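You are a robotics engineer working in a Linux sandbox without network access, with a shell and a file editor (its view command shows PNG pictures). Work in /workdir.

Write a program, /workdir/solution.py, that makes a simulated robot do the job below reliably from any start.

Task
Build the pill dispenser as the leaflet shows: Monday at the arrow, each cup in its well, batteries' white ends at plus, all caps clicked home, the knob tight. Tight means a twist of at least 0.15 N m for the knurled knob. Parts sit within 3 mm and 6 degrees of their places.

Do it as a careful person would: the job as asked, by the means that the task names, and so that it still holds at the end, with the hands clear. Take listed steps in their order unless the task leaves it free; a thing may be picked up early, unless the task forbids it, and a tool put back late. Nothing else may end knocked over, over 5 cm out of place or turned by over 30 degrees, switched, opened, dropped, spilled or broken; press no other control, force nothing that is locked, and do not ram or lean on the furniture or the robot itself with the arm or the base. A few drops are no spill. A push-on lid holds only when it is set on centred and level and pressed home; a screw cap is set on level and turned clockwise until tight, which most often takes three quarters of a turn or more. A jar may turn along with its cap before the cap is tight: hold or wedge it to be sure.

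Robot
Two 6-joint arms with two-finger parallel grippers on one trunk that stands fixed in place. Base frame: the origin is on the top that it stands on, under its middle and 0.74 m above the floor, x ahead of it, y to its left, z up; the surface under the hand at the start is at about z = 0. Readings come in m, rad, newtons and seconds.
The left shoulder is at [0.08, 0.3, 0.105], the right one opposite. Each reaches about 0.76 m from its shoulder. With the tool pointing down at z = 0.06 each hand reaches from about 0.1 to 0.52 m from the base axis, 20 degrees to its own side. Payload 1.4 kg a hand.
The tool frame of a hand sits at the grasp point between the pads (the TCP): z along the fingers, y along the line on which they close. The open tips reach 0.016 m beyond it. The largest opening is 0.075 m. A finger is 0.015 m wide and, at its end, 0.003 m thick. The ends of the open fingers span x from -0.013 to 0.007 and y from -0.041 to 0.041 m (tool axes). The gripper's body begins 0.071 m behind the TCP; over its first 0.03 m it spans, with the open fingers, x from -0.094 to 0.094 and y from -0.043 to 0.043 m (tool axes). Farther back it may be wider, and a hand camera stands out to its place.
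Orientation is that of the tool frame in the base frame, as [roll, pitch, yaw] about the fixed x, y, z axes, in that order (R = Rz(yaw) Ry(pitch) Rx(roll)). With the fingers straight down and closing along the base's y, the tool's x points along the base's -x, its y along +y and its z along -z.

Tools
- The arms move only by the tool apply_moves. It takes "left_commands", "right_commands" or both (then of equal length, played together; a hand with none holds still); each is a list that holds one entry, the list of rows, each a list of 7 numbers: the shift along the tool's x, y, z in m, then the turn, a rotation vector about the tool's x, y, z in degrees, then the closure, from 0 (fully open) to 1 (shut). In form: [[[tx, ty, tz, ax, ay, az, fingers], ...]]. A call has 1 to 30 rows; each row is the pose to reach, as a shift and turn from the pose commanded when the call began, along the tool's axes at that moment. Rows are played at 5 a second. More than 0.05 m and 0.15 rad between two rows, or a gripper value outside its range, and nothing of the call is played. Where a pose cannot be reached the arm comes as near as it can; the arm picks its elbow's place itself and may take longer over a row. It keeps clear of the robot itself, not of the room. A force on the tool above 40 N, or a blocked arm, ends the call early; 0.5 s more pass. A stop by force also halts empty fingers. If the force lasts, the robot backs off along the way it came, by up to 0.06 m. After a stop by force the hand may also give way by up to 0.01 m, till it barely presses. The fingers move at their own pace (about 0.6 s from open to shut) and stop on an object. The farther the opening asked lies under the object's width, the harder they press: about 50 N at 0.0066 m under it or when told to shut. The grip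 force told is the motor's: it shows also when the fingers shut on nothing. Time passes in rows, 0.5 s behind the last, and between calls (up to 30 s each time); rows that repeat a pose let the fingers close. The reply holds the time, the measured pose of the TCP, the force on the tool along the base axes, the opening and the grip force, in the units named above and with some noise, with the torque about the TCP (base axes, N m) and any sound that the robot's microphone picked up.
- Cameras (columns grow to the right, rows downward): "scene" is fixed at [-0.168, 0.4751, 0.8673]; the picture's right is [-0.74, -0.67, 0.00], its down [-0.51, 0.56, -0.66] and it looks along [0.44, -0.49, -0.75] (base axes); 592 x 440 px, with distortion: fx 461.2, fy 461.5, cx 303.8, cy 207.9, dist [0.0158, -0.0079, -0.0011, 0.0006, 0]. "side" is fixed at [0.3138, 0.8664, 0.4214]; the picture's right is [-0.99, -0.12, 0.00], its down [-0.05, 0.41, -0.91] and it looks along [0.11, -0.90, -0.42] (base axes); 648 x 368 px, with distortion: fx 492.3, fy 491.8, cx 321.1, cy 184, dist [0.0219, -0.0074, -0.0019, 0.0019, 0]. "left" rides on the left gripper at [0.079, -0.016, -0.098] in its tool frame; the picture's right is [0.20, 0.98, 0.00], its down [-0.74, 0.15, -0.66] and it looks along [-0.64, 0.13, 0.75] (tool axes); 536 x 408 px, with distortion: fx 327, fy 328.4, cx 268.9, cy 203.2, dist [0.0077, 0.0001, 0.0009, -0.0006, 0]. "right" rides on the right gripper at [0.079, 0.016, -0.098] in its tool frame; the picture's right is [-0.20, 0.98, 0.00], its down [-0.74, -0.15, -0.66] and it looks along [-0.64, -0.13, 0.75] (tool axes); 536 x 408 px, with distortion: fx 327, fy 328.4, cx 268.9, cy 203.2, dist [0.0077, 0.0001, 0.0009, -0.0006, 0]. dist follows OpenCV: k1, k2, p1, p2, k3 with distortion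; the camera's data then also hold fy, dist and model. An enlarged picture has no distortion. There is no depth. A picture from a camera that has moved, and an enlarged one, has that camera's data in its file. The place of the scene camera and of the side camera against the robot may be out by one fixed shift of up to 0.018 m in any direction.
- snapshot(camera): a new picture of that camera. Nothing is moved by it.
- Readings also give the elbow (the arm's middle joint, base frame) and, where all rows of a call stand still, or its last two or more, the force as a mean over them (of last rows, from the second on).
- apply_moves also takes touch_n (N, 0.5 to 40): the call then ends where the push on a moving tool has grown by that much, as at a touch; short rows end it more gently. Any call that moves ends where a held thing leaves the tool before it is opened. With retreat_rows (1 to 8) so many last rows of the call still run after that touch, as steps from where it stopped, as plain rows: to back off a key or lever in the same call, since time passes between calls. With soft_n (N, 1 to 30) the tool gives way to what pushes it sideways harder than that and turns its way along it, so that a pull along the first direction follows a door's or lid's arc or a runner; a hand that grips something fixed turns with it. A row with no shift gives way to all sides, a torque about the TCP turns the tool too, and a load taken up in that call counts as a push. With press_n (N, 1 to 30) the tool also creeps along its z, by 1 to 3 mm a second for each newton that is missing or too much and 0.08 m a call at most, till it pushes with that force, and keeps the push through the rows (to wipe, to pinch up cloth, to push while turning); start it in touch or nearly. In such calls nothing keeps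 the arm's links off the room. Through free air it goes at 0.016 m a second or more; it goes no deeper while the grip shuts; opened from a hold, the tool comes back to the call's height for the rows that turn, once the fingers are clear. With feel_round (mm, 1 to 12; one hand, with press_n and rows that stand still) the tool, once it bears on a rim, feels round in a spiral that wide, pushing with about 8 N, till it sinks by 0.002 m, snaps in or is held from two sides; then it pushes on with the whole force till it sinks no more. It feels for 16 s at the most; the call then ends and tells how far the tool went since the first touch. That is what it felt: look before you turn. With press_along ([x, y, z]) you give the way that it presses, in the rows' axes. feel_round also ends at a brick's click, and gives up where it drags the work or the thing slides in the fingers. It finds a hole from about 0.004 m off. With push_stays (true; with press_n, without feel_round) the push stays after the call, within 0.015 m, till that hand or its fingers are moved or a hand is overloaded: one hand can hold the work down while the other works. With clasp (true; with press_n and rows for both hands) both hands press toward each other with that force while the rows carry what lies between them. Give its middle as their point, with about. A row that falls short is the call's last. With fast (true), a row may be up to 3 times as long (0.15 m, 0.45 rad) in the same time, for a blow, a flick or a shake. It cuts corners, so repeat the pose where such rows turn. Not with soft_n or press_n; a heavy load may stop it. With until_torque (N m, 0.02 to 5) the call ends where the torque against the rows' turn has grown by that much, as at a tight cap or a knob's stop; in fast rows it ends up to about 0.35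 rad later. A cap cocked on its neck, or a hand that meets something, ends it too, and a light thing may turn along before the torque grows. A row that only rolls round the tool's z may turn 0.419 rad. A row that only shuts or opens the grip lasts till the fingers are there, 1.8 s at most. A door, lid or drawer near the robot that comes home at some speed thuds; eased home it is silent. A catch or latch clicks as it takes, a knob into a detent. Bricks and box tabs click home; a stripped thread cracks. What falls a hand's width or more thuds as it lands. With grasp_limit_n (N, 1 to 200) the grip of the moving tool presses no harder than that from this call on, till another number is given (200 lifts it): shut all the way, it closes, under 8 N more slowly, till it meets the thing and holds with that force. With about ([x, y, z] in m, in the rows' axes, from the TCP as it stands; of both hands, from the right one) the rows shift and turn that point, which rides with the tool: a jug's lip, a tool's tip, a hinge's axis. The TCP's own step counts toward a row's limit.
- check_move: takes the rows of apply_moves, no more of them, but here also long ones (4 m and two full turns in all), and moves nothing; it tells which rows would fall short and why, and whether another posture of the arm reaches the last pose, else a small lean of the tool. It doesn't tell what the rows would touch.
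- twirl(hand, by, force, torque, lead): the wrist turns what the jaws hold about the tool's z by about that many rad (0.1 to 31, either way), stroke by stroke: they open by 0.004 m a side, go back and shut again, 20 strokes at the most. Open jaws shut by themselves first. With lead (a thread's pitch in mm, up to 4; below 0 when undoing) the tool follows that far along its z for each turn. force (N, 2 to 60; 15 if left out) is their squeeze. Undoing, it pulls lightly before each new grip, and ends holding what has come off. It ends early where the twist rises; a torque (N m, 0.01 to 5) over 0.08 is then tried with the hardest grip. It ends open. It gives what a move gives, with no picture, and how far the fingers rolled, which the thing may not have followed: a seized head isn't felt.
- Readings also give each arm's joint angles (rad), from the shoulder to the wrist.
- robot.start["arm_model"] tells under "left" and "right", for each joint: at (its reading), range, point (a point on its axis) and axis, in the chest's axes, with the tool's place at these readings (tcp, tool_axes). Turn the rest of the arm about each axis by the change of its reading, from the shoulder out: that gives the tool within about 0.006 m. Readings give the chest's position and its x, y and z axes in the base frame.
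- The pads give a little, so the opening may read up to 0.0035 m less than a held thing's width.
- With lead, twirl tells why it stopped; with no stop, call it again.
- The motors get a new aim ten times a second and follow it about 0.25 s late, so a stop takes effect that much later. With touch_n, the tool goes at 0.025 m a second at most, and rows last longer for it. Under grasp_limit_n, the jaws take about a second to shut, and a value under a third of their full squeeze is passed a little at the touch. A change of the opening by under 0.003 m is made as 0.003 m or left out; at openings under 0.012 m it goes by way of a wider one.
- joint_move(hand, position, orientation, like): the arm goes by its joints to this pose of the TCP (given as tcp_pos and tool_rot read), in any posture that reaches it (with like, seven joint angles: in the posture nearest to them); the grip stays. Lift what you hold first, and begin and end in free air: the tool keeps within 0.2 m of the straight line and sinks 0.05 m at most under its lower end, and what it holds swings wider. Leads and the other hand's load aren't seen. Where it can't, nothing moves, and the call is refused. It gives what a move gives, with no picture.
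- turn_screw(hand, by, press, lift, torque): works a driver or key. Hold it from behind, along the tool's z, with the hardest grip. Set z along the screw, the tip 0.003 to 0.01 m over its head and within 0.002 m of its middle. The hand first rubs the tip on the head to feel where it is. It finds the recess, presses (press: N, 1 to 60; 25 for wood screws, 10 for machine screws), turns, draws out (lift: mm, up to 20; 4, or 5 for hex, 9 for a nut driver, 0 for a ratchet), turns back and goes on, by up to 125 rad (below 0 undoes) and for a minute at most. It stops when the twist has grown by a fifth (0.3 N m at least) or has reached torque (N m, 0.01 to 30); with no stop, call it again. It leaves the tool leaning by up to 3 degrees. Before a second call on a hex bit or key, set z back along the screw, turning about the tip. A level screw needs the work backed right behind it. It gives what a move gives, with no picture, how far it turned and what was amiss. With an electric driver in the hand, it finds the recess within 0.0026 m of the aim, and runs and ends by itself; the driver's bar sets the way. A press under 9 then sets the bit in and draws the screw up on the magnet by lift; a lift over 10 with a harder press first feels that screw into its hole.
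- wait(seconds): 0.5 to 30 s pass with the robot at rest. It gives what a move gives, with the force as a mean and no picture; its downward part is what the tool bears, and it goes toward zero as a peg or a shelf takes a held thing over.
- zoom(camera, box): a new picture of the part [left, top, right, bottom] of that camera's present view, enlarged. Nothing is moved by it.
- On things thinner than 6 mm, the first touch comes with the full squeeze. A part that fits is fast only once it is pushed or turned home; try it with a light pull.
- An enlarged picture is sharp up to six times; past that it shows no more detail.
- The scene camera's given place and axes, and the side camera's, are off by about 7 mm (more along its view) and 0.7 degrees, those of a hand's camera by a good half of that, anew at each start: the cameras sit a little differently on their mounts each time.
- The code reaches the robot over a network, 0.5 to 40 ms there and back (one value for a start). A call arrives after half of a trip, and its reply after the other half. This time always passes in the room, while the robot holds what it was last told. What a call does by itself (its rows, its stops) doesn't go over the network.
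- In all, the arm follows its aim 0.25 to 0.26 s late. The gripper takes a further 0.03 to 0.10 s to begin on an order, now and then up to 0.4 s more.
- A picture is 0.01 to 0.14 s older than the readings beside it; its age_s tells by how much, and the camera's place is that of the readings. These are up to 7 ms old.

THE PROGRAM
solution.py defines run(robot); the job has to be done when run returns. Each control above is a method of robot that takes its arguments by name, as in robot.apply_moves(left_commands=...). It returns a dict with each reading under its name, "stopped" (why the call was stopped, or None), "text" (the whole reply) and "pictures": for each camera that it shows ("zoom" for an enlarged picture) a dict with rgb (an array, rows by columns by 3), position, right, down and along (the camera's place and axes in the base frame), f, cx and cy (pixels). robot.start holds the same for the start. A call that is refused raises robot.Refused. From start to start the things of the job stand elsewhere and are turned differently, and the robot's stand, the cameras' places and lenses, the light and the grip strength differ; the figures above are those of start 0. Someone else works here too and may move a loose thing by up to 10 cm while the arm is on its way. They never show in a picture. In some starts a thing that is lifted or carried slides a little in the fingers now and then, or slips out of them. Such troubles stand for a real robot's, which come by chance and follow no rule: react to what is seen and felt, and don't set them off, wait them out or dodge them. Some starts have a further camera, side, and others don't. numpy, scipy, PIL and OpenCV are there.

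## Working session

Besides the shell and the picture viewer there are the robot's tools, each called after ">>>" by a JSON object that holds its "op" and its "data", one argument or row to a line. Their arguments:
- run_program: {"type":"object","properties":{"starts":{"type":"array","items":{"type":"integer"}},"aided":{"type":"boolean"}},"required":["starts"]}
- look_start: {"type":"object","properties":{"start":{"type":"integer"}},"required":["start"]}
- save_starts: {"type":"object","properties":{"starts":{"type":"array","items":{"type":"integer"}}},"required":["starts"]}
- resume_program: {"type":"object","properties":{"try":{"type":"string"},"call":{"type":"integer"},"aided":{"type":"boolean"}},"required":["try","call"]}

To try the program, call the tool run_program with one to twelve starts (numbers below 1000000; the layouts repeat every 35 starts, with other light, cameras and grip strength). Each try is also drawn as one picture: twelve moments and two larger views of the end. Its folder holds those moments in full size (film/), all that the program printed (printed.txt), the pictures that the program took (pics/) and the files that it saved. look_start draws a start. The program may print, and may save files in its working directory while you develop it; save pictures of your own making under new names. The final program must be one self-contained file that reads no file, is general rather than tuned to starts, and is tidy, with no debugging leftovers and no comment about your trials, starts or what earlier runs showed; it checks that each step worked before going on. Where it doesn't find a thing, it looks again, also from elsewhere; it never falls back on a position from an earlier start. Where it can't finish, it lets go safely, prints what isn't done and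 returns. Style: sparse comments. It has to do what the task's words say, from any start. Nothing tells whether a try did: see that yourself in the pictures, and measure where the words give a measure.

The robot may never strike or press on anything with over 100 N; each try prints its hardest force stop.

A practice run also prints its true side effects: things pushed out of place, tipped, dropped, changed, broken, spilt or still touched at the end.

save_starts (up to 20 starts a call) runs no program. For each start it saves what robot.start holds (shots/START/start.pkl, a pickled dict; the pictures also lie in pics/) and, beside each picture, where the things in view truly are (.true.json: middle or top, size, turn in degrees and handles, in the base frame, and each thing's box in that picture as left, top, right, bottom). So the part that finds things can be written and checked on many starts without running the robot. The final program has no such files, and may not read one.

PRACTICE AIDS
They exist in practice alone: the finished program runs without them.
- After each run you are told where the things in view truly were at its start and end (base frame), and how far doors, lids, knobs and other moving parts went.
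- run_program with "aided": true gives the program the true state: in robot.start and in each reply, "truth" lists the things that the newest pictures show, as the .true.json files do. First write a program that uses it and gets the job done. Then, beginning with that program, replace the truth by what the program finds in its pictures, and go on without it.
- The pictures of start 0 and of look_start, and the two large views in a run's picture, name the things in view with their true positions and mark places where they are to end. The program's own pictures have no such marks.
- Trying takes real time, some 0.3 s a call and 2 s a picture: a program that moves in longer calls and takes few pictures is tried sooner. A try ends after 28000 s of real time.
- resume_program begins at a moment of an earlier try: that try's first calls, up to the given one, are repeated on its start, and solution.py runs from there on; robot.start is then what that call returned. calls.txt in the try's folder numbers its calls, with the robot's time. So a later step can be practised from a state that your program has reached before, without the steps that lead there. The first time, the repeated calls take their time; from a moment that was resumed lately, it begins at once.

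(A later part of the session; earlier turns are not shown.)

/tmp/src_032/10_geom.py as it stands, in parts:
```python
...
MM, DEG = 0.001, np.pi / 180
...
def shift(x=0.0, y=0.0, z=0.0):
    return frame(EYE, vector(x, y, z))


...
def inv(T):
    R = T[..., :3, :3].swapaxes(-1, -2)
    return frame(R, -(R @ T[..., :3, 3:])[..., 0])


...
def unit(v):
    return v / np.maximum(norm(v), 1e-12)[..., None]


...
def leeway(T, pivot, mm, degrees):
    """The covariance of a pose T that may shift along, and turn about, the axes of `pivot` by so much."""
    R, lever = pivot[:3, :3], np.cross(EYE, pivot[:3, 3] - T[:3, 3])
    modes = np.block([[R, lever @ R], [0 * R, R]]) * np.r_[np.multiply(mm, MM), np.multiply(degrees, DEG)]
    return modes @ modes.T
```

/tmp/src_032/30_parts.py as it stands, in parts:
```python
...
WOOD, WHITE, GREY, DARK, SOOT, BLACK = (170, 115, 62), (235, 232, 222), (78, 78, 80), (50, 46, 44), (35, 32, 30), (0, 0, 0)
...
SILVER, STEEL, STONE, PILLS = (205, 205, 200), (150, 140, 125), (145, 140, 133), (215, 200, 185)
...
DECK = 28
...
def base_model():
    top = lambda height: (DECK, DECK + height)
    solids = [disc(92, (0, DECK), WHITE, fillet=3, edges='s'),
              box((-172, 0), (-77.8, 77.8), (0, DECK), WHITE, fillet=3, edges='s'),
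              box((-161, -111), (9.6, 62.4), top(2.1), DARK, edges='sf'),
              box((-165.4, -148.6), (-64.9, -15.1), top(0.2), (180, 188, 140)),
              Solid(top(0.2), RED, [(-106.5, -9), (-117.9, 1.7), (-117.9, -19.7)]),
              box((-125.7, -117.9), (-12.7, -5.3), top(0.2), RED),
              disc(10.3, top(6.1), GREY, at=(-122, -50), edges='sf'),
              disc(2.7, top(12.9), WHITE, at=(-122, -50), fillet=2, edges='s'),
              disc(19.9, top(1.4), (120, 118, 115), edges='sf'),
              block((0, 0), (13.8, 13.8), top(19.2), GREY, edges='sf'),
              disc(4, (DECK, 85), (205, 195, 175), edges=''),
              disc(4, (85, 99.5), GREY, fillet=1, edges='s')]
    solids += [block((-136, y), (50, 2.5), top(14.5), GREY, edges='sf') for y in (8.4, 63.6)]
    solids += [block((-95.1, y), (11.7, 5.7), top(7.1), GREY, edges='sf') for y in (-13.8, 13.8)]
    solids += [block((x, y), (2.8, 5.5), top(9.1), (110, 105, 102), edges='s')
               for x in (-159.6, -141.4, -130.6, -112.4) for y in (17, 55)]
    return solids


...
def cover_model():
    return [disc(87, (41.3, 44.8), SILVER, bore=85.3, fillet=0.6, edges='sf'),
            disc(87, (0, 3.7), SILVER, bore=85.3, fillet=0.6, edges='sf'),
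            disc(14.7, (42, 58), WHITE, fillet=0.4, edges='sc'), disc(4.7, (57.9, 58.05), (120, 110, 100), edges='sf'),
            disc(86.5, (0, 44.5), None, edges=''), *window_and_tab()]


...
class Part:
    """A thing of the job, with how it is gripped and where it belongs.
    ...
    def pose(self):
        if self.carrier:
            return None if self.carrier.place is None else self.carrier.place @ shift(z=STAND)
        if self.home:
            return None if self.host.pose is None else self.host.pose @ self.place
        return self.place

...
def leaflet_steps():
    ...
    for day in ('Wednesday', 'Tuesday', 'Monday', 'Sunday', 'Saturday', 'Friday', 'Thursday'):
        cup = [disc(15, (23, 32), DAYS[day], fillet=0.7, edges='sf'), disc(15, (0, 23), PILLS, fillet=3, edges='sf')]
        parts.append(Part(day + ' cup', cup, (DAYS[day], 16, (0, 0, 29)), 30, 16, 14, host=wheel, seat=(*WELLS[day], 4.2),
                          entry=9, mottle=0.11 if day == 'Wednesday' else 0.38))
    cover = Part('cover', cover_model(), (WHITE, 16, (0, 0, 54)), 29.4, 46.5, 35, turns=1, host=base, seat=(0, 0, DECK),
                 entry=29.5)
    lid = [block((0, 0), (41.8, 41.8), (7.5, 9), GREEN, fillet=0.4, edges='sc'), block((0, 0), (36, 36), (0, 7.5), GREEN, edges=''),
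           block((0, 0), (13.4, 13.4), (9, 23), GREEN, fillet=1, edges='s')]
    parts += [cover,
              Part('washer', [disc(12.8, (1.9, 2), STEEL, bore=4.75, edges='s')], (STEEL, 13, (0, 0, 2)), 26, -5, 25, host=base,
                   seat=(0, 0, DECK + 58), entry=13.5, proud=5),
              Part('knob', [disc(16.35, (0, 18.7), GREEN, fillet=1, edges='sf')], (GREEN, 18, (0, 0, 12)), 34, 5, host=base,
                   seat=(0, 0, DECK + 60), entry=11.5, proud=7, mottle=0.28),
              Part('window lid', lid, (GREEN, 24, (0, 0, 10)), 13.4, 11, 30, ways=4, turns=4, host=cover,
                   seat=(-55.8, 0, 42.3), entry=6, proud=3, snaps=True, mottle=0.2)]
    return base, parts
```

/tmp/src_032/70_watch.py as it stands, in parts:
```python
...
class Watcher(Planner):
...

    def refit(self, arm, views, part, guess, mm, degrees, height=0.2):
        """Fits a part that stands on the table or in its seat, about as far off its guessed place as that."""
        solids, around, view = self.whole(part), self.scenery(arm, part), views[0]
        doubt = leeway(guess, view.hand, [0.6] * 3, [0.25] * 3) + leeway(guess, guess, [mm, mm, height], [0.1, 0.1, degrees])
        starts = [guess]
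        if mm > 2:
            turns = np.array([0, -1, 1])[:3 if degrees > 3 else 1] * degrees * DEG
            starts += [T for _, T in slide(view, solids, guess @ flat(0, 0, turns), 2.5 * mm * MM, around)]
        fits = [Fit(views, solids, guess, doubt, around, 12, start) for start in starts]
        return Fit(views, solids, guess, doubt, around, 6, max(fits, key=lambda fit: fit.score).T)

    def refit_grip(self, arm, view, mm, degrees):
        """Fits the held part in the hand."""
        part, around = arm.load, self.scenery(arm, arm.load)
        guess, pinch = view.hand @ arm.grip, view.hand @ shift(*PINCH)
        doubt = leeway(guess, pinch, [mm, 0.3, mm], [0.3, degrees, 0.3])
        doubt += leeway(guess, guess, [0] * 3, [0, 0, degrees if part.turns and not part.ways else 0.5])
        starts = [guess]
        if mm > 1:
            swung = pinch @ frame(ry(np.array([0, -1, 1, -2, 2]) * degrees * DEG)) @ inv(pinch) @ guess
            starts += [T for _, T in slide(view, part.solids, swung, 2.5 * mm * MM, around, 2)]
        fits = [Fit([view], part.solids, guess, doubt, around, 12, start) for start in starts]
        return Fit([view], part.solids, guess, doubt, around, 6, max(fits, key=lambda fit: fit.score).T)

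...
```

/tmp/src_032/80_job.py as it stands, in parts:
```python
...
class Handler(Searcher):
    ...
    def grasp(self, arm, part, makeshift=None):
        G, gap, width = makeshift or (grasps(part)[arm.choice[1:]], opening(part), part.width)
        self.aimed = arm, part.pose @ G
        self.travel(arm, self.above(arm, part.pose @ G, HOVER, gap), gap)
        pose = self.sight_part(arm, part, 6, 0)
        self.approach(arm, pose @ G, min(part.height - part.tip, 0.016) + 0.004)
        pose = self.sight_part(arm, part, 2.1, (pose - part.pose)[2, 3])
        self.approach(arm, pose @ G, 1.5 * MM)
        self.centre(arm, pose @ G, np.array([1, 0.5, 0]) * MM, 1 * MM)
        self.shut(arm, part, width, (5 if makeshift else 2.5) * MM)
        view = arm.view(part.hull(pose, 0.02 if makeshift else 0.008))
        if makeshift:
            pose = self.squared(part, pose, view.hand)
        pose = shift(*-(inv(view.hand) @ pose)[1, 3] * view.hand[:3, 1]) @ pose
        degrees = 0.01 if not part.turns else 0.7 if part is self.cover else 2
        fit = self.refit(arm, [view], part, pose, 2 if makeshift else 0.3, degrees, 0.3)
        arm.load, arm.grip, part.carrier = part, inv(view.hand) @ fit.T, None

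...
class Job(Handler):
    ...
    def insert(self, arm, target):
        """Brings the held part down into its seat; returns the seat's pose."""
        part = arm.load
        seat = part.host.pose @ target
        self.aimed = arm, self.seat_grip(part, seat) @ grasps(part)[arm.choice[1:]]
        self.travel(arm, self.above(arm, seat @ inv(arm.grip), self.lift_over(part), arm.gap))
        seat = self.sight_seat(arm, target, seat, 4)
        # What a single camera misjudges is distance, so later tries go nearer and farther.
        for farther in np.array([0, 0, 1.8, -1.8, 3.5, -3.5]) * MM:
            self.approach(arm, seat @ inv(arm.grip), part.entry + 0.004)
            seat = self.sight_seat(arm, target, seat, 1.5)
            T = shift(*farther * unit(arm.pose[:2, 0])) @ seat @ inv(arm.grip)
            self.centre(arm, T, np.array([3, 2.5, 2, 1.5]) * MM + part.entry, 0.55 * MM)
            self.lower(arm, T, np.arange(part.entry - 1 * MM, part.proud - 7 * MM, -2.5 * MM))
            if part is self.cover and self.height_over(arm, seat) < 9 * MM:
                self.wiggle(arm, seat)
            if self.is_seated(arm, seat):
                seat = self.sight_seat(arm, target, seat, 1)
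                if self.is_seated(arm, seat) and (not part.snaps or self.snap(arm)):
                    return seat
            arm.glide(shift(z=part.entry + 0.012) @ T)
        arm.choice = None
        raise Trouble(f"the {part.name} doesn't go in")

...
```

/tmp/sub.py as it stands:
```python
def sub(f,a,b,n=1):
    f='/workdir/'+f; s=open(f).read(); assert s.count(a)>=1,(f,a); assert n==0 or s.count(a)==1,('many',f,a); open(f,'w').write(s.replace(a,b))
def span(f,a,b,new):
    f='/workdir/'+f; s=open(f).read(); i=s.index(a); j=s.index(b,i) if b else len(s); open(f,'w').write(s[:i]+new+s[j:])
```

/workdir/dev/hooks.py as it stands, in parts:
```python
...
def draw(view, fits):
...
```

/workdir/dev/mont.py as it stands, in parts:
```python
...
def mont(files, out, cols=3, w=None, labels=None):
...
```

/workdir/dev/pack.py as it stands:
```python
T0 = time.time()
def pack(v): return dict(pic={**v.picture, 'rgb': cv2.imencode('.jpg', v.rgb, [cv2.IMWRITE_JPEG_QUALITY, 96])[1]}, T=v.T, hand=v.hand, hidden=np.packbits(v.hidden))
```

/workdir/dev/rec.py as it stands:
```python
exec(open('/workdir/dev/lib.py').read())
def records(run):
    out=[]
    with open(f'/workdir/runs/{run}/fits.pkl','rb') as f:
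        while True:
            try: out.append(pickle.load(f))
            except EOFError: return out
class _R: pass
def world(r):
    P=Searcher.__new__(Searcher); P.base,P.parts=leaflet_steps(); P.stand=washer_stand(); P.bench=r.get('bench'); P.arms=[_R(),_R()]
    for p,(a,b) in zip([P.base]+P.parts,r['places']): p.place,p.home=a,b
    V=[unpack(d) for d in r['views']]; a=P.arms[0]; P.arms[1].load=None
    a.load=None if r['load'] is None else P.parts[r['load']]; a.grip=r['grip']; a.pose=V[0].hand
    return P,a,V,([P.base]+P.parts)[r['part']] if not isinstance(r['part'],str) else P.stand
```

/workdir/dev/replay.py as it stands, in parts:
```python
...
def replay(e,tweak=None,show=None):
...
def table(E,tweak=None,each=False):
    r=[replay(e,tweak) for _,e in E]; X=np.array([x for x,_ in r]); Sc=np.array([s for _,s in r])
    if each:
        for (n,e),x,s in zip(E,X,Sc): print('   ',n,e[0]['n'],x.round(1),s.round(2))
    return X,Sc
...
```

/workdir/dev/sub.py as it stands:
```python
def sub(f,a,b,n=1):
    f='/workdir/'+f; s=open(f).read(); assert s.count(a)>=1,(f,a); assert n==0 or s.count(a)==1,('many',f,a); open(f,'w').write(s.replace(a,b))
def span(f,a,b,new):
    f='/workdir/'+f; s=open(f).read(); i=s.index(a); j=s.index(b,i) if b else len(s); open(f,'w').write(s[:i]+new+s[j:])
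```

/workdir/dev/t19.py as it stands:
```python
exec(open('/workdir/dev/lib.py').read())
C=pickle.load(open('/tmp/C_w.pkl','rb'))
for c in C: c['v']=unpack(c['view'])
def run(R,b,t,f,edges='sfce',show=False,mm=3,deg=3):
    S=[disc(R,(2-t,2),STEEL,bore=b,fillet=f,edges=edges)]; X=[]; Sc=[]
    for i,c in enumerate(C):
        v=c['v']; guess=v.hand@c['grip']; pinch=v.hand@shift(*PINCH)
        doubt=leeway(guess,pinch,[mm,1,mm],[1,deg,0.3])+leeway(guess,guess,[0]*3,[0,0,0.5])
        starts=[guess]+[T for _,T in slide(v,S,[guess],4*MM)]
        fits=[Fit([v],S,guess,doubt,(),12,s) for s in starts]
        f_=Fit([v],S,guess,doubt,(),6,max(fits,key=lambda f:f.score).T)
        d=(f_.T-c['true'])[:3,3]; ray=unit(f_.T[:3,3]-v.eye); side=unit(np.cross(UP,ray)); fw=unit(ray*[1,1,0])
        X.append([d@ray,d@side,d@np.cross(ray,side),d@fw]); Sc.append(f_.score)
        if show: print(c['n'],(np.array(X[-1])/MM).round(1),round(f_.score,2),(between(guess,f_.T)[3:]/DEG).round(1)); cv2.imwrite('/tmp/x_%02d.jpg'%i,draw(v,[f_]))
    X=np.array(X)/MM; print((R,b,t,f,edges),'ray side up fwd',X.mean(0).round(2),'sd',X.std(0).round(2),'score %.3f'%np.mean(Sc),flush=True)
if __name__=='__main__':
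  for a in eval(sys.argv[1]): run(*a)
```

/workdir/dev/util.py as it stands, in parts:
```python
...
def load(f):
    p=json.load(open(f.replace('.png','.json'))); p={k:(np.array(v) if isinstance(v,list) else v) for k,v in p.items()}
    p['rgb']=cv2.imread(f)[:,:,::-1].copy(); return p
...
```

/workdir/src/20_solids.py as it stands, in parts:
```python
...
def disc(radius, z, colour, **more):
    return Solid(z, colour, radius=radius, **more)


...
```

```bash
cd /workdir && export OMP_NUM_THREADS=1 OPENBLAS_NUM_THREADS=1; time python dev/t19.py "[(12.8,4.85,2,0.3),(12.8,4.95,2,0.3),(12.8,4.85,2,0.45),(12.8,4.85,1.8,0.3),(12.8,4.85,1.6,0.3),(12.8,4.85,2.2,0.45),(12.8,4.85,1.8,0.3,'sfe'),(12.8,4.75,1.8,0.3,'sfce',True)]"; cat dev/truthmap.py; python - <<'E'
import json
for cam in ('scene','side','left','right'):
    tr=json.load(open(f'/workdir/shots/0/pics/000_{cam}.true.json'))
    tr=tr if isinstance(tr,list) else tr.get('things',tr)
    for t in tr:
        if 'asher' in t['name'] or 'knob' in t['name'] or 'shim' in t['name']: print(t)
E
```

```text
(12.8, 4.85, 2, 0.3, 'sfce') ray side up fwd [ 0.55 -0.06  0.72  0.87] sd [1.41 0.67 0.54 1.06] score 0.789
(12.8, 4.95, 2, 0.3, 'sfce') ray side up fwd [ 1.35 -0.04  0.72  1.48] sd [1.11 0.67 0.53 0.84] score 0.793
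(12.8, 4.85, 2, 0.45, 'sfce') ray side up fwd [ 0.82 -0.06  0.75  1.09] sd [1.33 0.68 0.53 1.02] score 0.778
(12.8, 4.85, 1.8, 0.3, 'sfce') ray side up fwd [ 1.06 -0.07  0.72  1.23] sd [1.6  0.68 0.53 1.22] score 0.750
(12.8, 4.85, 1.6, 0.3, 'sfce') ray side up fwd [ 1.98 -0.05  0.71  1.95] sd [1.28 0.69 0.57 0.99] score 0.755
(12.8, 4.85, 2.2, 0.45, 'sfce') ray side up fwd [ 0.79 -0.05  0.76  1.1 ] sd [1.24 0.67 0.54 0.99] score 0.814
(12.8, 4.85, 1.8, 0.3, 'sfe') ray side up fwd [ 2.04 -0.08  0.96  2.15] sd [1.51 0.73 0.62 1.3 ] score 0.761
031_start35 [1.9 0.2 1.1 2.2] 0.83 [ 0.5 -0.7  0. ]
031_start35 [1.5 0.8 0.9 1.7] 0.79 [ 0.5 -0.7  0. ]
031_start39 [-0.3 -0.1  0.7  0.1] 0.8 [ 1.3 -0.2  0.6]
031_start39 [-1.2 -0.5  0.6 -0.7] 0.83 [1.7 0.2 0.7]
031_start40 [ 5.  -1.2  0.7  4.2] 0.73 [ 0.8 -0.7  0.1]
031_start40 [ 4.8 -1.1  0.4  3.8] 0.72 [ 0.7 -1.3  0.1]
031_start41 [-0.6  0.6  1.4  0.5] 0.84 [-0.2 -0.4 -0.1]
031_start41 [1.2 1.1 0.9 1.4] 0.79 [ 0.2 -0.7 -0.1]
031_start42 [0.3 0.9 0.2 0.4] 0.81 [ 0.3 -0.   0.1]
031_start42 [-0.5  0.2 -0.1 -0.4] 0.83 [0.3 0.2 0.1]
031_start44 [ 1.  -0.8  0.5  1.1] 0.7 [-0.8 -1.1 -0.3]
031_start44 [ 0.7 -0.5  0.9  1.1] 0.71 [-1.1 -1.3 -0.3]
031_start48 [-0.5 -0.3  1.3  0.5] 0.77 [0.  0.1 0. ]
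031_start48 [ 0.1 -0.   0.8  0.6] 0.74 [0.6 0.5 0.2]
031_start50 [-1.4 -0.3  0.5 -0.7] 0.76 [ 0.2 -0.   0. ]
031_start50 [ 3.3 -0.2  0.9  3. ] 0.71 [ 0.  -1.2  0. ]
031_start52 [ 0.6 -0.1  1.2  1.3] 0.72 [-1.4 -0.2 -0.3]
031_start52 [1.4 0.7 0.7 1.5] 0.7 [-1.1 -0.9 -0.3]
031_start53 [1.7 0.2 0.2 1.4] 0.84 [ 0.7 -0.5  0.1]
031_start53 [ 2.1  0.2 -0.   1.5] 0.75 [ 0.7 -0.4  0.1]
032_start43 [2.  0.2 0.5 1.7] 0.75 [0.2 0.1 0. ]
032_start43 [ 0.4 -0.1 -0.1  0.2] 0.78 [1.4 0.9 0.1]
032_start71 [-0.8 -0.1  0.1 -0.5] 0.76 [ 0.2  1.6 -0.1]
032_start71 [-1.7  0.4  1.1 -0.7] 0.76 [ 0.3  1.4 -0.1]
032_start71 [-0.5  0.2  1.1  0.2] 0.72 [2.5 1.9 0.1]
032_start71 [-0.6 -0.7 -0.3 -0.6] 0.73 [2.8 2.2 0.1]
032_start75 [-0.7 -0.9  0.9  0.1] 0.63 [-1.1  0.3 -0.2]
032_start75 [-2.6 -1.4  1.2 -1.2] 0.65 [-1.1  0.6 -0.2]
032_start77 [0.2 0.6 1.5 0.8] 0.6 [-1.4  1.2 -0.8]
032_start77 [-0.6  1.3  2.1  0.4] 0.6 [-1.8  1.  -0.9]
032_start79 [-0.6  0.  -0.2 -0.6] 0.73 [-0.1  1.3  0.1]
032_start79 [-0.5  0.1 -0.3 -0.5] 0.75 [-0.2  0.7  0. ]
032_start83 [ 3.3 -0.1  1.1  3.2] 0.68 [0.4 0.1 0.1]
032_start83 [0.3 0.3 0.7 0.7] 0.76 [ 0.7 -0.4  0.1]
032_start87 [0.  0.2 0.6 0.4] 0.75 [-0.4  0.4 -0. ]
032_start87 [0.2 0.3 0.3 0.3] 0.73 [-0.2  0.3 -0. ]
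032_start88 [ 1.2 -0.3  1.5  1.9] 0.61 [-0.3 -0.8 -0.1]
032_start88 [ 1.1 -1.5  1.3  1.7] 0.64 [-0.5 -1.3 -0.2]
032_start88 [ 4.  -1.4  0.9  3.5] 0.67 [0.8 0.1 0.2]
032_start88 [ 4.  -0.7  0.2  3. ] 0.66 [ 0.9 -0.1  0.2]
(12.8, 4.75, 1.8, 0.3, 'sfce') ray side up fwd [ 0.74 -0.1   0.7   0.96] sd [1.75 0.66 0.55 1.35] score 0.733
def truth_pose(t):
    n=t['name']; c=t['centre']; z=t['foot_top_z'][0]; T=flat(c[0],c[1],(t['yaw']+90)*DEG,z)
    if n=='dispenser base': T=T@shift(0.04)
    if n=='dispenser cover': T=T@shift(0.0065)
    return T
def truth_parts(P,tr):
    out=[]; bats=[p for p in P.parts if p.name=='battery']
    for t in tr:
        n=t['name']
        if n=='dispenser base': out.append((P.base,t))
        elif n=='dispenser battery':
            if bats: out.append((bats.pop(0),t))
        else:
            n={'dispenser cover':'cover','cover washer':'washer','knurled knob':'knob'}.get(n,n).replace(' dose','')
            out+=[(p,t) for p in P.parts if p.name.lower()==n]
    return out
def set_truth(P,tr):
    for p,t in truth_parts(P,tr): p.place=truth_pose(t)
{'name': 'cover washer', 'centre': [0.447, -0.222, 0.013], 'size': [0.026, 0.026, 0.002], 'yaw': -119.0, 'tilt': 0, 'foot_top_z': [0.012, 0.014], 'box': [306, 161, 316, 168]}
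{'name': 'cover washer', 'centre': [0.447, -0.222, 0.013], 'size': [0.026, 0.026, 0.002], 'yaw': -119.0, 'tilt': 0, 'foot_top_z': [0.012, 0.014], 'box': [314, 149, 322, 153]}
{'name': 'cover washer', 'centre': [0.447, -0.222, 0.013], 'size': [0.026, 0.026, 0.002], 'yaw': -119.0, 'tilt': 0, 'foot_top_z': [0.012, 0.014]}
{'name': 'cover washer', 'centre': [0.447, -0.222, 0.013], 'size': [0.026, 0.026, 0.002], 'yaw': -119.0, 'tilt': 0, 'foot_top_z': [0.012, 0.014], 'box': [354, 136, 391, 169]}
real	0m12.397s
user	0m12.086s
sys	0m0.312s
```

```bash
cd /workdir && export OMP_NUM_THREADS=1 OPENBLAS_NUM_THREADS=1; cat > dev/t17.py <<'E'
exec(open('/workdir/dev/replay.py').read().split("if __name__")[0])
E=pickle.load(open('/tmp/E_w.pkl','rb'))
for n,e in E: e[2]['args']=(e[2]['args'][0],2.1,0.01,0.3)
def mk(R,b,t,f,hub='sce',stud='se'):
  def tw(P):
    P.washer.solids=[disc(R,(2-t,2),STEEL,bore=b,fillet=f,edges='sfce')]
    P.cover.solids[2].edges=hub; P.base.solids[11].edges=stud
  return tw
for a in eval(sys.argv[1]):
    X,Sc=table(E,mk(*a),each=len(sys.argv)>2); print(a,X.mean(0).round(1),'sd',X.std(0).round(1),'max',abs(X[:,5:7]).max(0).round(1),Sc.mean(0).round(2),flush=True)
E
python dev/t17.py "[(12.72,4.82,2.2,0.45)]" x & python dev/t17.py "[(12.72,4.82,2.2,0.45,'sc','s')]" > /tmp/o2; wait; cat /tmp/o2
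```

```text
    031_start35 1355 [-2.1 -1.   0.4  0.3  1.3  0.2  1.   1.2] [0.77 0.7  0.85 0.89 0.34 0.9  0.35]
    031_start39 1398 [ 0.2  1.3 -0.7 -0.2  1.2 -0.9 -0.6  1.3] [0.75 0.7  0.63 0.77 0.38 0.82 0.35]
    031_start40 1114 [-0.1 -0.2  0.2 -1.3  0.6 -0.1 -1.1  0.5] [0.81 0.78 0.82 0.83 0.36 0.81 0.32]
    031_start41 1202 [-1.5 -2.   0.3  0.7  1.8  0.6  1.3  0.7] [0.74 0.66 0.79 0.86 0.35 0.88 0.35]
    031_start42 1661 [-0.4 -0.1  0.7  0.8 -0.1  0.6  0.1 -0.3] [0.79 0.73 0.87 0.88 0.39 0.91 0.37]
    031_start44 1960 [-2.1 -1.7  1.  -0.6 -0.3  1.1 -0.3  0.3] [0.75 0.68 0.51 0.63 0.33 0.61 0.34]
    031_start48 1330 [-1.4 -0.8  0.7 -0.3  1.3  0.3  0.1  0.9] [0.82 0.79 0.88 0.88 0.33 0.87 0.33]
    031_start50 1235 [ 1.1  1.2 -0.3 -0.3  1.2 -0.6 -0.2  1.7] [0.9  0.83 0.81 0.84 0.37 0.83 0.37]
    031_start52 1300 [-0.2 -0.1  0.9  0.1  0.8  0.5  0.9  0.6] [0.79 0.73 0.63 0.72 0.31 0.73 0.29]
    031_start53 1255 [-1.3 -1.7  0.3  0.3  0.2  0.4  0.4 -0.3] [0.75 0.76 0.82 0.9  0.36 0.87 0.36]
    032_start43 417 [-2.4 -1.4  1.5  0.3 -0.9  1.   0.  -1. ] [0.9  0.87 0.8  0.81 0.51 0.85 0.5 ]
    032_start71 653 [ 1.1  0.2  1.9 -0.2 -1.   2.2  0.3 -0. ] [0.74 0.68 0.88 0.84 0.47 0.86 0.47]
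    032_start71 1083 [-3.  -2.3  1.3  0.3  0.5  0.5 -0.6 -0.6] [0.95 0.89 0.78 0.78 0.45 0.84 0.46]
    032_start75 282 [-0.9  0.2 -0.3 -0.8  1.4  0.2 -1.3  1.5] [0.8  0.71 0.54 0.55 0.46 0.61 0.47]
    032_start77 211 [-0.9 -0.9  2.4  1.1  0.8  2.3  1.8  1.3] [0.68 0.7  0.4  0.44 0.39 0.45 0.44]
    032_start79 529 [ 9.2  9.4  0.6  0.2 -0.7  1.2  0.1 -1.2] [0.88 0.77 0.79 0.79 0.47 0.82 0.47]
    032_start83 315 [-1.9 -1.2  1.2 -0.   0.2  0.3  0.3  0.9] [0.76 0.68 0.75 0.74 0.4  0.83 0.4 ]
    032_start87 188 [0.5 0.6 0.1 0.4 0.7 0.4 0.5 0.1] [0.82 0.77 0.77 0.77 0.58 0.82 0.57]
    032_start88 261 [-2.5 -2.3  1.9  0.3  0.1  2.2 -0.9 -0.4] [0.72 0.64 0.5  0.5  0.38 0.54 0.4 ]
    032_start88 450 [ 2.8  3.5  1.2 -1.3 -0.1  0.5 -0.6 -0.3] [0.84 0.77 0.75 0.71 0.37 0.7  0.38]
(12.72, 4.82, 2.2, 0.45) [-0.3  0.   0.8 -0.   0.5  0.6  0.1  0.3] sd [2.6 2.6 0.8 0.6 0.8 0.8 0.8 0.8] max [2.3 1.8] [0.8  0.74 0.73 0.76 0.4  0.78 0.4 ]
(12.72, 4.82, 2.2, 0.45, 'sc', 's') [-0.3  0.   0.8  0.   0.3  0.7  0.1  0.2] sd [2.6 2.6 0.9 0.5 0.8 0.8 0.7 0.7] max [2.3 1.9] [0.8  0.74 0.73 0.76 0.36 0.78 0.35]
```

```bash
cd /workdir && export OMP_NUM_THREADS=1 OPENBLAS_NUM_THREADS=1; cat > dev/t20.py <<'E'
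sys_argv=None
exec(open('/workdir/dev/t17.py').read().split("for a in eval")[0])
tw=mk(12.72,4.82,2.2,0.45); files=[]
for n,e in E:
    if (n,e[0]['n']) in (('032_start77',211),('032_start88',261),('032_start75',282)):
        ims=replay(e,tw,True)
        for j in (1,2,5):
            v,f=ims[j]; files.append('/tmp/y_%s_%d.jpg'%(n,j)); cv2.imwrite(files[-1],draw(v,[f]))
mont(files,'/workdir/v/a.jpg',3,600)
E
python dev/t20.py
```

```text
(no output)
```

View /workdir/v/a.jpg

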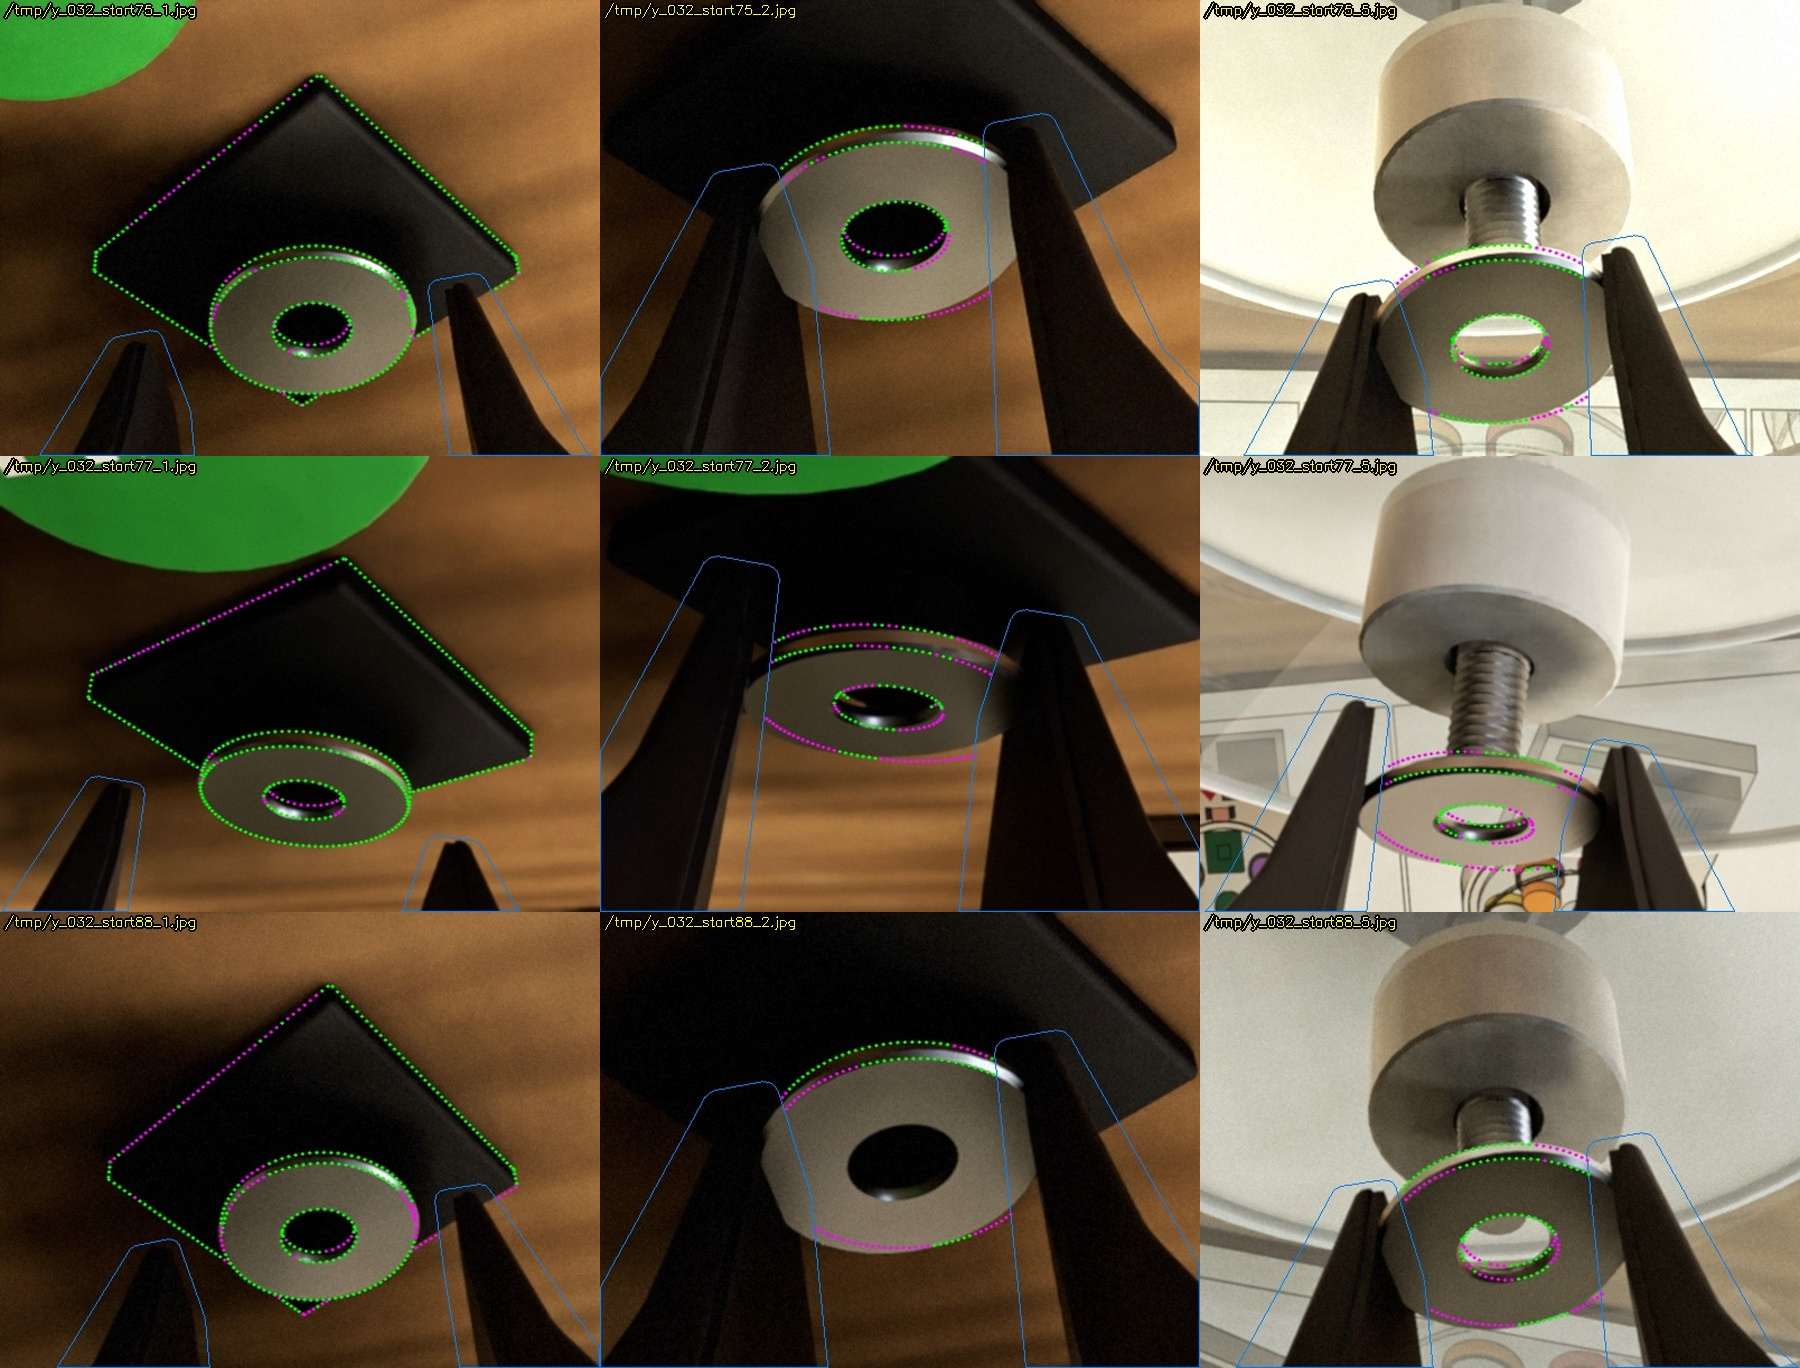

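```bash
cd /workdir && export OMP_NUM_THREADS=1 OPENBLAS_NUM_THREADS=1; python - <<'E'
exec(open('/workdir/dev/sub.py').read())
sub('src/70_watch.py',"def refit(self, arm, views, part, guess, mm, degrees, height=0.2):","def refit(self, arm, views, part, guess, mm, degrees, height=0.2, lean=0.1):")
sub('src/70_watch.py',"[mm, mm, height], [0.1, 0.1, degrees])","[mm, mm, height], [lean, lean, degrees])")
sub('src/70_watch.py',"doubt = leeway(guess, pinch, [mm, 0.3, mm], [0.3, degrees, 0.3])","roll = degrees if part is self.washer else 0.3\n        doubt = leeway(guess, pinch, [mm, 0.3, mm], [roll, degrees, roll])")
sub('dev/t17.py',"2.1,0.01,0.3)","2.1,0.01,0.3,float(os.environ.get('LEAN',4)))")
E
python dev/t17.py "[(12.72,4.82,2.2,0.45)]" x & LEAN=2 python dev/t17.py "[(12.72,4.82,2.2,0.45)]" > /tmp/o2; wait; cat /tmp/o2
```

```text
    031_start35 1355 [-2.1 -1.  -0.4  0.3  1.9 -0.5  1.   1.8] [0.77 0.7  0.92 0.9  0.34 0.91 0.35]
    031_start39 1398 [ 0.2  1.3 -0.4 -0.   1.1 -0.6 -0.5  1.2] [0.75 0.7  0.8  0.87 0.38 0.89 0.35]
    031_start40 1114 [-0.1 -0.2 -0.1 -1.2  0.9 -0.5 -1.1  0.8] [0.81 0.78 0.79 0.84 0.36 0.81 0.32]
    031_start41 1202 [-1.5 -2.   0.1  0.6  2.   0.4  1.2  1. ] [0.74 0.66 0.87 0.9  0.35 0.91 0.35]
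    031_start42 1661 [-0.4 -0.1  0.2  0.8  0.2  0.1  0.1 -0.1] [0.79 0.73 0.88 0.88 0.39 0.91 0.37]
    031_start44 1960 [-2.1 -1.7  1.  -0.8 -0.1  0.9 -0.5  0.5] [0.75 0.68 0.82 0.86 0.33 0.87 0.34]
    031_start48 1330 [-1.4 -0.8  0.2 -0.3  1.7 -0.2  0.1  1.3] [0.82 0.79 0.87 0.89 0.33 0.87 0.33]
    031_start50 1235 [ 1.1  1.2 -0.3 -0.3  1.2 -0.6 -0.2  1.7] [0.9  0.83 0.81 0.84 0.37 0.83 0.37]
    031_start52 1300 [-0.2 -0.1  1.1 -0.   0.7  0.7  0.8  0.5] [0.79 0.73 0.73 0.82 0.31 0.82 0.29]
    031_start53 1255 [-1.3 -1.7 -0.1  0.3  0.5  0.1  0.4 -0. ] [0.75 0.76 0.84 0.9  0.36 0.87 0.36]
    032_start43 417 [-2.4 -1.4  2.3  0.3 -1.6  1.7  0.  -1.7] [0.9  0.87 0.8  0.82 0.51 0.84 0.5 ]
    032_start71 653 [ 1.1  0.2  1.1 -0.2 -0.5  1.4  0.3  0.5] [0.74 0.68 0.84 0.84 0.47 0.86 0.47]
    032_start71 1083 [-3.  -2.3  0.8  0.4  0.9  0.  -0.6 -0.2] [0.95 0.89 0.88 0.75 0.45 0.84 0.46]
    032_start75 282 [-0.9  0.2 -0.  -0.9  1.2  0.4 -1.4  1.3] [0.8  0.71 0.77 0.73 0.46 0.84 0.48]
    032_start77 211 [-0.9 -0.9  2.5  0.6  0.6  2.5  1.1  1.3] [0.68 0.7  0.89 0.78 0.39 0.81 0.44]
    032_start79 529 [ 9.2  9.4  0.7  0.2 -0.8  1.3  0.1 -1.3] [0.88 0.77 0.79 0.79 0.47 0.82 0.47]
    032_start83 315 [-1.9 -1.2  2.4 -0.  -0.9  1.5  0.3 -0.2] [0.76 0.68 0.78 0.75 0.4  0.81 0.4 ]
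    032_start87 188 [ 0.5  0.6 -0.2  0.3  1.   0.1  0.5  0.4] [0.82 0.77 0.82 0.77 0.58 0.84 0.57]
    032_start88 261 [-2.5 -2.3  2.2 -0.3 -0.   2.4 -1.5 -0.4] [0.72 0.64 0.78 0.7  0.38 0.77 0.4 ]
    032_start88 450 [ 2.8  3.5  1.1 -1.3  0.   0.4 -0.6 -0.2] [0.84 0.77 0.76 0.71 0.37 0.7  0.38]
(12.72, 4.82, 2.2, 0.45) [-0.3  0.   0.7 -0.1  0.5  0.6 -0.   0.4] sd [2.6 2.6 1.  0.6 0.9 0.9 0.8 0.9] max [2.5 1.5] [0.8  0.74 0.82 0.82 0.4  0.84 0.4 ]
(12.72, 4.82, 2.2, 0.45) [-0.3  0.   0.7 -0.1  0.5  0.6 -0.   0.4] sd [2.6 2.6 0.9 0.6 0.9 0.9 0.8 0.9] max [2.5 1.5] [0.8  0.74 0.82 0.82 0.4  0.84 0.4 ]
```

```bash
cd /workdir && export OMP_NUM_THREADS=1 OPENBLAS_NUM_THREADS=1; cat > dev/t20.py <<'E'
exec(open('/workdir/dev/t17.py').read().split("for a in eval")[0])
tw=mk(12.72,4.82,2.2,0.45); files=[]
for n,e in E:
    if (n,e[0]['n']) in (('032_start77',211),('032_start88',261),('032_start75',282),('031_start41',1202),('031_start40',1114),('031_start35',1355)):
        ims=replay(e,tw,True)
        for j in (4,):
            v,f=ims[j]; files.append('/tmp/y_%s_%d.jpg'%(n,j)); cv2.imwrite(files[-1],draw(v,[f]))
mont(files,'/workdir/v/a.jpg',3,660)
E
python dev/t20.py
```

```text
(no output)
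```

View /workdir/v/a.jpg

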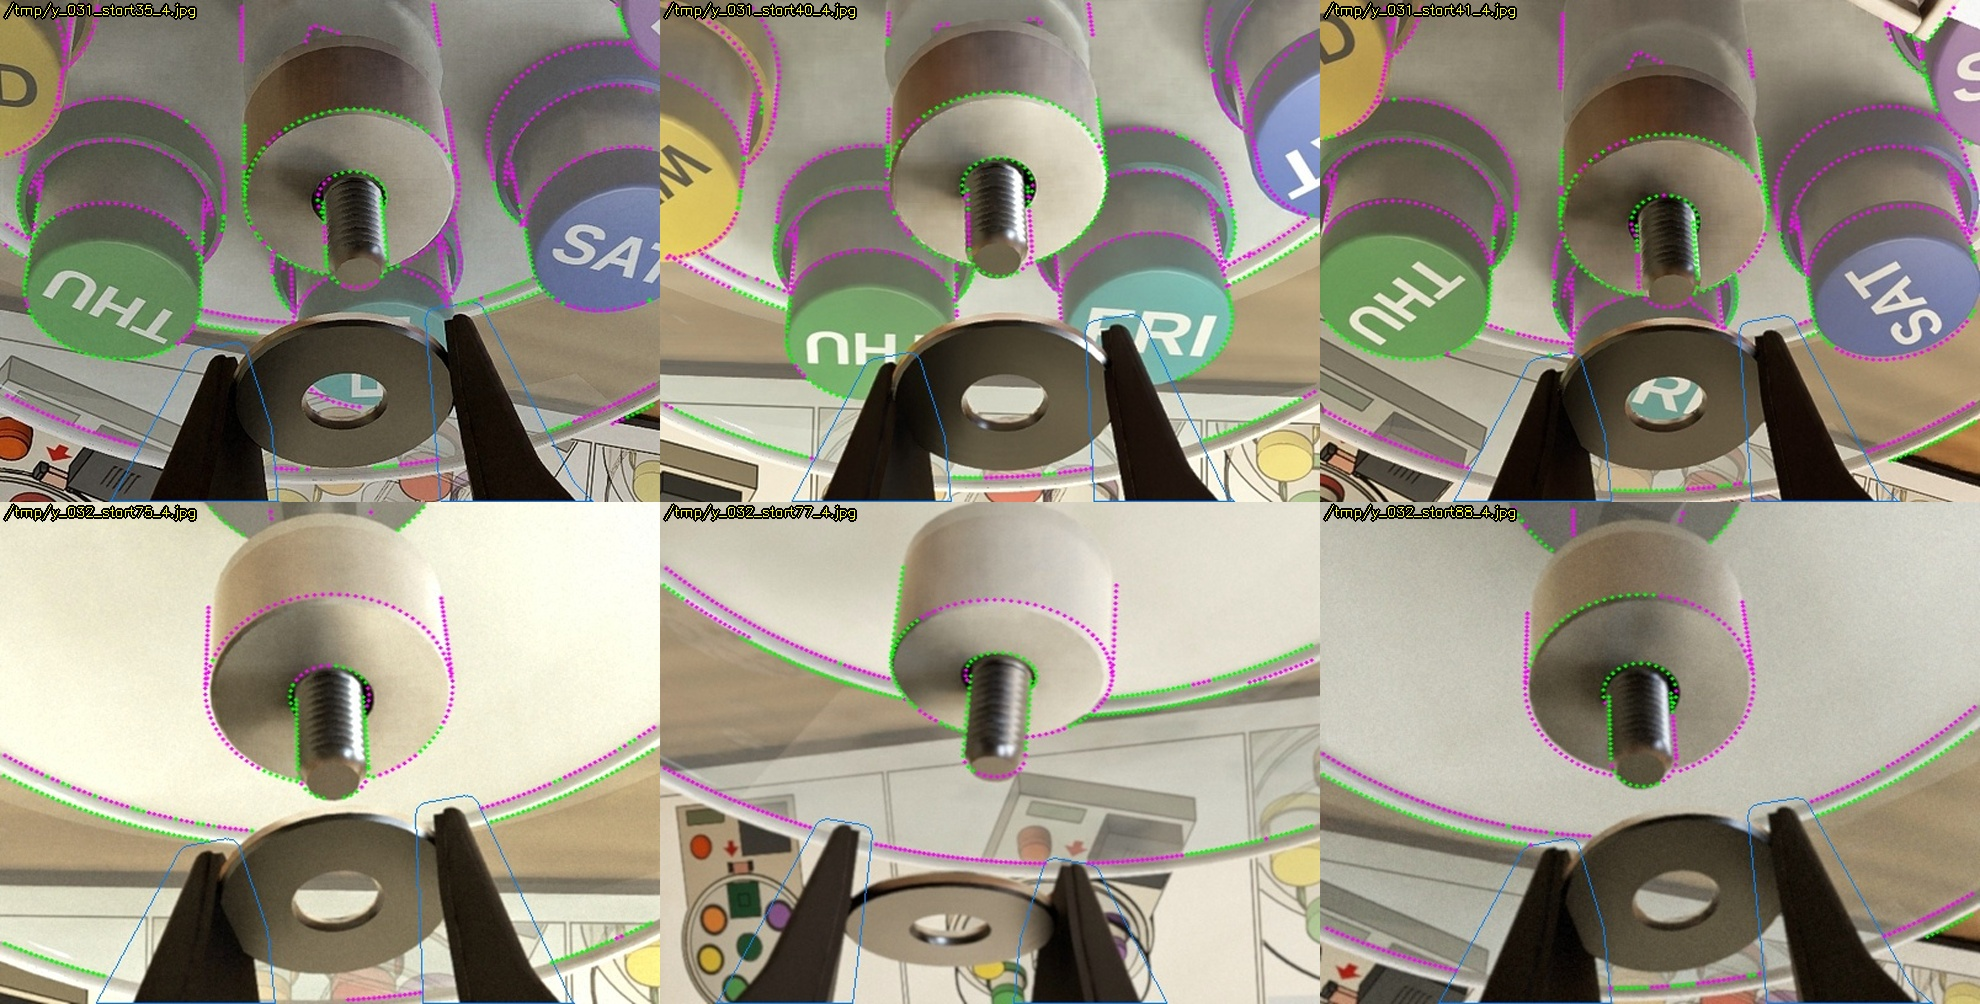

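```bash
cd /workdir && export OMP_NUM_THREADS=1 OPENBLAS_NUM_THREADS=1; python - <<'E'
exec(open('/workdir/dev/sub.py').read())
sub('src/30_parts.py',"""Part('washer', [disc(12.8, (1.9, 2), STEEL, bore=4.75, edges='s')], (STEEL, 13, (0, 0, 2)), 26, -5, 25, host=base,
                   seat=(0, 0, DECK + 58), entry=13.5, proud=5),""","""Part('washer', washer, (STEEL, 13, (0, 0, 2)), 25.4, -5, host=base, seat=(0, 0, DECK + 58), entry=13.5, proud=7),""")
sub('src/30_parts.py',"    parts += [cover,\n","    washer = [disc(12.72, (-0.2, 2), STEEL, bore=4.82, fillet=0.45, edges='sfce')]\n    parts += [cover,\n")
sub('src/30_parts.py',"disc(14.7, (42, 58), WHITE, fillet=0.4, edges='sc')","disc(14.7, (42, 58), WHITE, fillet=0.4, edges='sce')")
sub('src/30_parts.py',"disc(4, (85, 99.5), GREY, fillet=1, edges='s')","disc(4, (85, 99.5), GREY, fillet=1, edges='se')")
sub('src/80_job.py',"""        fit = self.refit(arm, [view], part, pose, 2 if makeshift else 0.3, degrees, 0.3)
""","""        flimsy = part is self.washer
        fit = self.refit(arm, [view], part, pose, 2.1 if makeshift or flimsy else 0.3, degrees, 0.3, 3 if flimsy else 0.1)
""")
sub('src/80_job.py',"""        # What a single camera misjudges is distance, so later tries go nearer and farther.
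        for farther in np.array([0, 0, 1.8, -1.8, 3.5, -3.5]) * MM:""","""        # What a single camera misjudges most is distance, so later tries go mainly farther and nearer.
        for aside in np.array([(0, 0), (0, 0), (-1.8, 0), (1.8, 0), (-3.5, 0), (0, 1.8), (0, -1.8), (3.5, 0)]) * MM:""")
sub('src/80_job.py',"T = shift(*farther * unit(arm.pose[:2, 0])) @ seat @ inv(arm.grip)","T = shift(*aside @ unit(arm.pose[:2, :2].T)) @ seat @ inv(arm.grip)")
E
grep -n "Lost('the base\|Missing\|found base" runs/03[012]_*/log.txt | cut -c1-170; grep -h "refit base" runs/031_*/log.txt | awk '{print $4}' | sort -n | head -30 | tr '\n' ' '; echo; grep -n -A45 "INJECT drop" runs/032_start77/log.txt | cut -c1-180 | head -60
```

```text
runs/031_start35/log.txt:1:  found base [ 0.4  -0.08] call 13
runs/031_start36/log.txt:1:  found base [0.39 0.13] call 8
runs/031_start39/log.txt:1:  found base [0.4  0.12] call 13
runs/031_start40/log.txt:1:  found base [ 0.38 -0.16] call 8
runs/031_start41/log.txt:1:  found base [ 0.41 -0.08] call 46
runs/031_start42/log.txt:1:  found base [0.37 0.14] call 8
runs/031_start44/log.txt:1:  found base [ 0.39 -0.06] call 8
runs/031_start46/log.txt:1:  found base [ 0.4  -0.42] call 8
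runs/031_start46/log.txt:3:  found base [ 0.4  -0.42] call 9
runs/031_start46/log.txt:5:  found base [ 0.4  -0.42] call 10
runs/031_start46/log.txt:7:  found base [ 0.4  -0.42] call 11
runs/031_start46/log.txt:9:  found base [ 0.4  -0.42] call 12
runs/031_start46/log.txt:11:  found base [ 0.4  -0.42] call 13
runs/031_start46/log.txt:13:  found base [ 0.4  -0.42] call 14
runs/031_start46/log.txt:15:  found base [ 0.4  -0.42] call 15
runs/031_start46/log.txt:17:  found base [ 0.4  -0.42] call 16
runs/031_start48/log.txt:1:  found base [ 0.42 -0.07] call 8
runs/031_start50/log.txt:1:  found base [ 0.38 -0.31] call 8
runs/031_start52/log.txt:1:  found base [ 0.41 -0.18] call 8
runs/031_start53/log.txt:1:  found base [ 0.37 -0.16] call 8
runs/032_start38/log.txt:1:  found base [ 0.28 -0.38] call 8
runs/032_start43/log.txt:1:  found base [0.4  0.11] call 13
runs/032_start60/log.txt:1:!! Missing('the base is not to be found') persist>survey>find call 80
runs/032_start60/log.txt:2:  found base [0.38 0.14] call 174
runs/032_start67/log.txt:1:  found base [0.4  0.04] call 9
runs/032_start67/log.txt:141:!! Missing('the Tuesday cup is not to be found') persist>fit_in>locate>find call 812
runs/032_start67/log.txt:148:!! Missing('the Tuesday cup is not to be found') persist>fit_in>locate>find call 1150
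runs/032_start71/log.txt:1:  found base [0.39 0.12] call 92
runs/032_start71/log.txt:180:!! Missing('the washer is not to be found') persist>fit_in>locate>find call 908
runs/032_start75/log.txt:1:  found base [ 0.38 -0.2 ] call 8
runs/032_start77/log.txt:1:  found base [0.41 0.11] call 9
runs/032_start79/log.txt:1:  found base [ 0.39 -0.1 ] call 8
runs/032_start81/log.txt:1:  found base [ 0.39 -0.38] call 8
runs/032_start83/log.txt:1:  found base [ 0.4  -0.08] call 8
runs/032_start87/log.txt:1:  found base [ 0.4  -0.16] call 8
runs/032_start88/log.txt:1:  found base [ 0.37 -0.11] call 8
0.00 0.00 0.00 0.00 0.00 0.00 0.00 0.26 0.26 0.27 0.27 0.27 0.28 0.28 0.28 0.28 0.29 0.29 0.29 0.29 0.29 0.29 0.29 0.29 0.30 0.30 0.30 0.30 0.30 0.30 
65:INJECT drop (0, 0, 0)
66-!! Lost('the washer is not where it was') persist>fit_in>insert call 252
67-  260 refit base 0.39 n 389 [  1.9  -0.4  -2.7 |  0.2 -0.4   0.2]
68-  260 refit washer 0.00 n 0 [  0.0   0.0   0.0 |  0.0  0.0   0.0]
69-  is_there washer False
70-  found washer [0.46 0.31] call 352
71-!! NoWay('no grip reaches the washer') persist>fit_in>fetch>next_move>cheapest_move call 352
72-!! NoWay('no grip reaches the washer') persist>fit_in>fetch>next_move>cheapest_move call 352
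73-!! NoWay('no grip reaches the washer') persist>fit_in>fetch>next_move>cheapest_move call 352
74-!! NoWay('no grip reaches the washer') persist>fit_in>fetch>next_move>cheapest_move call 352
75-!! NoWay('no grip reaches the washer') persist>fit_in>fetch>next_move>cheapest_move call 352
76-!! NoWay('no grip reaches the washer') persist>fit_in>fetch>next_move>cheapest_move call 352
77-!! NoWay('no grip reaches the washer') persist>fit_in>fetch>next_move>cheapest_move call 352
78-!! NoWay('no grip reaches the washer') persist>fit_in>fetch>next_move>cheapest_move call 352
79-GAVE UP
80-END real 838 cpu 86
```

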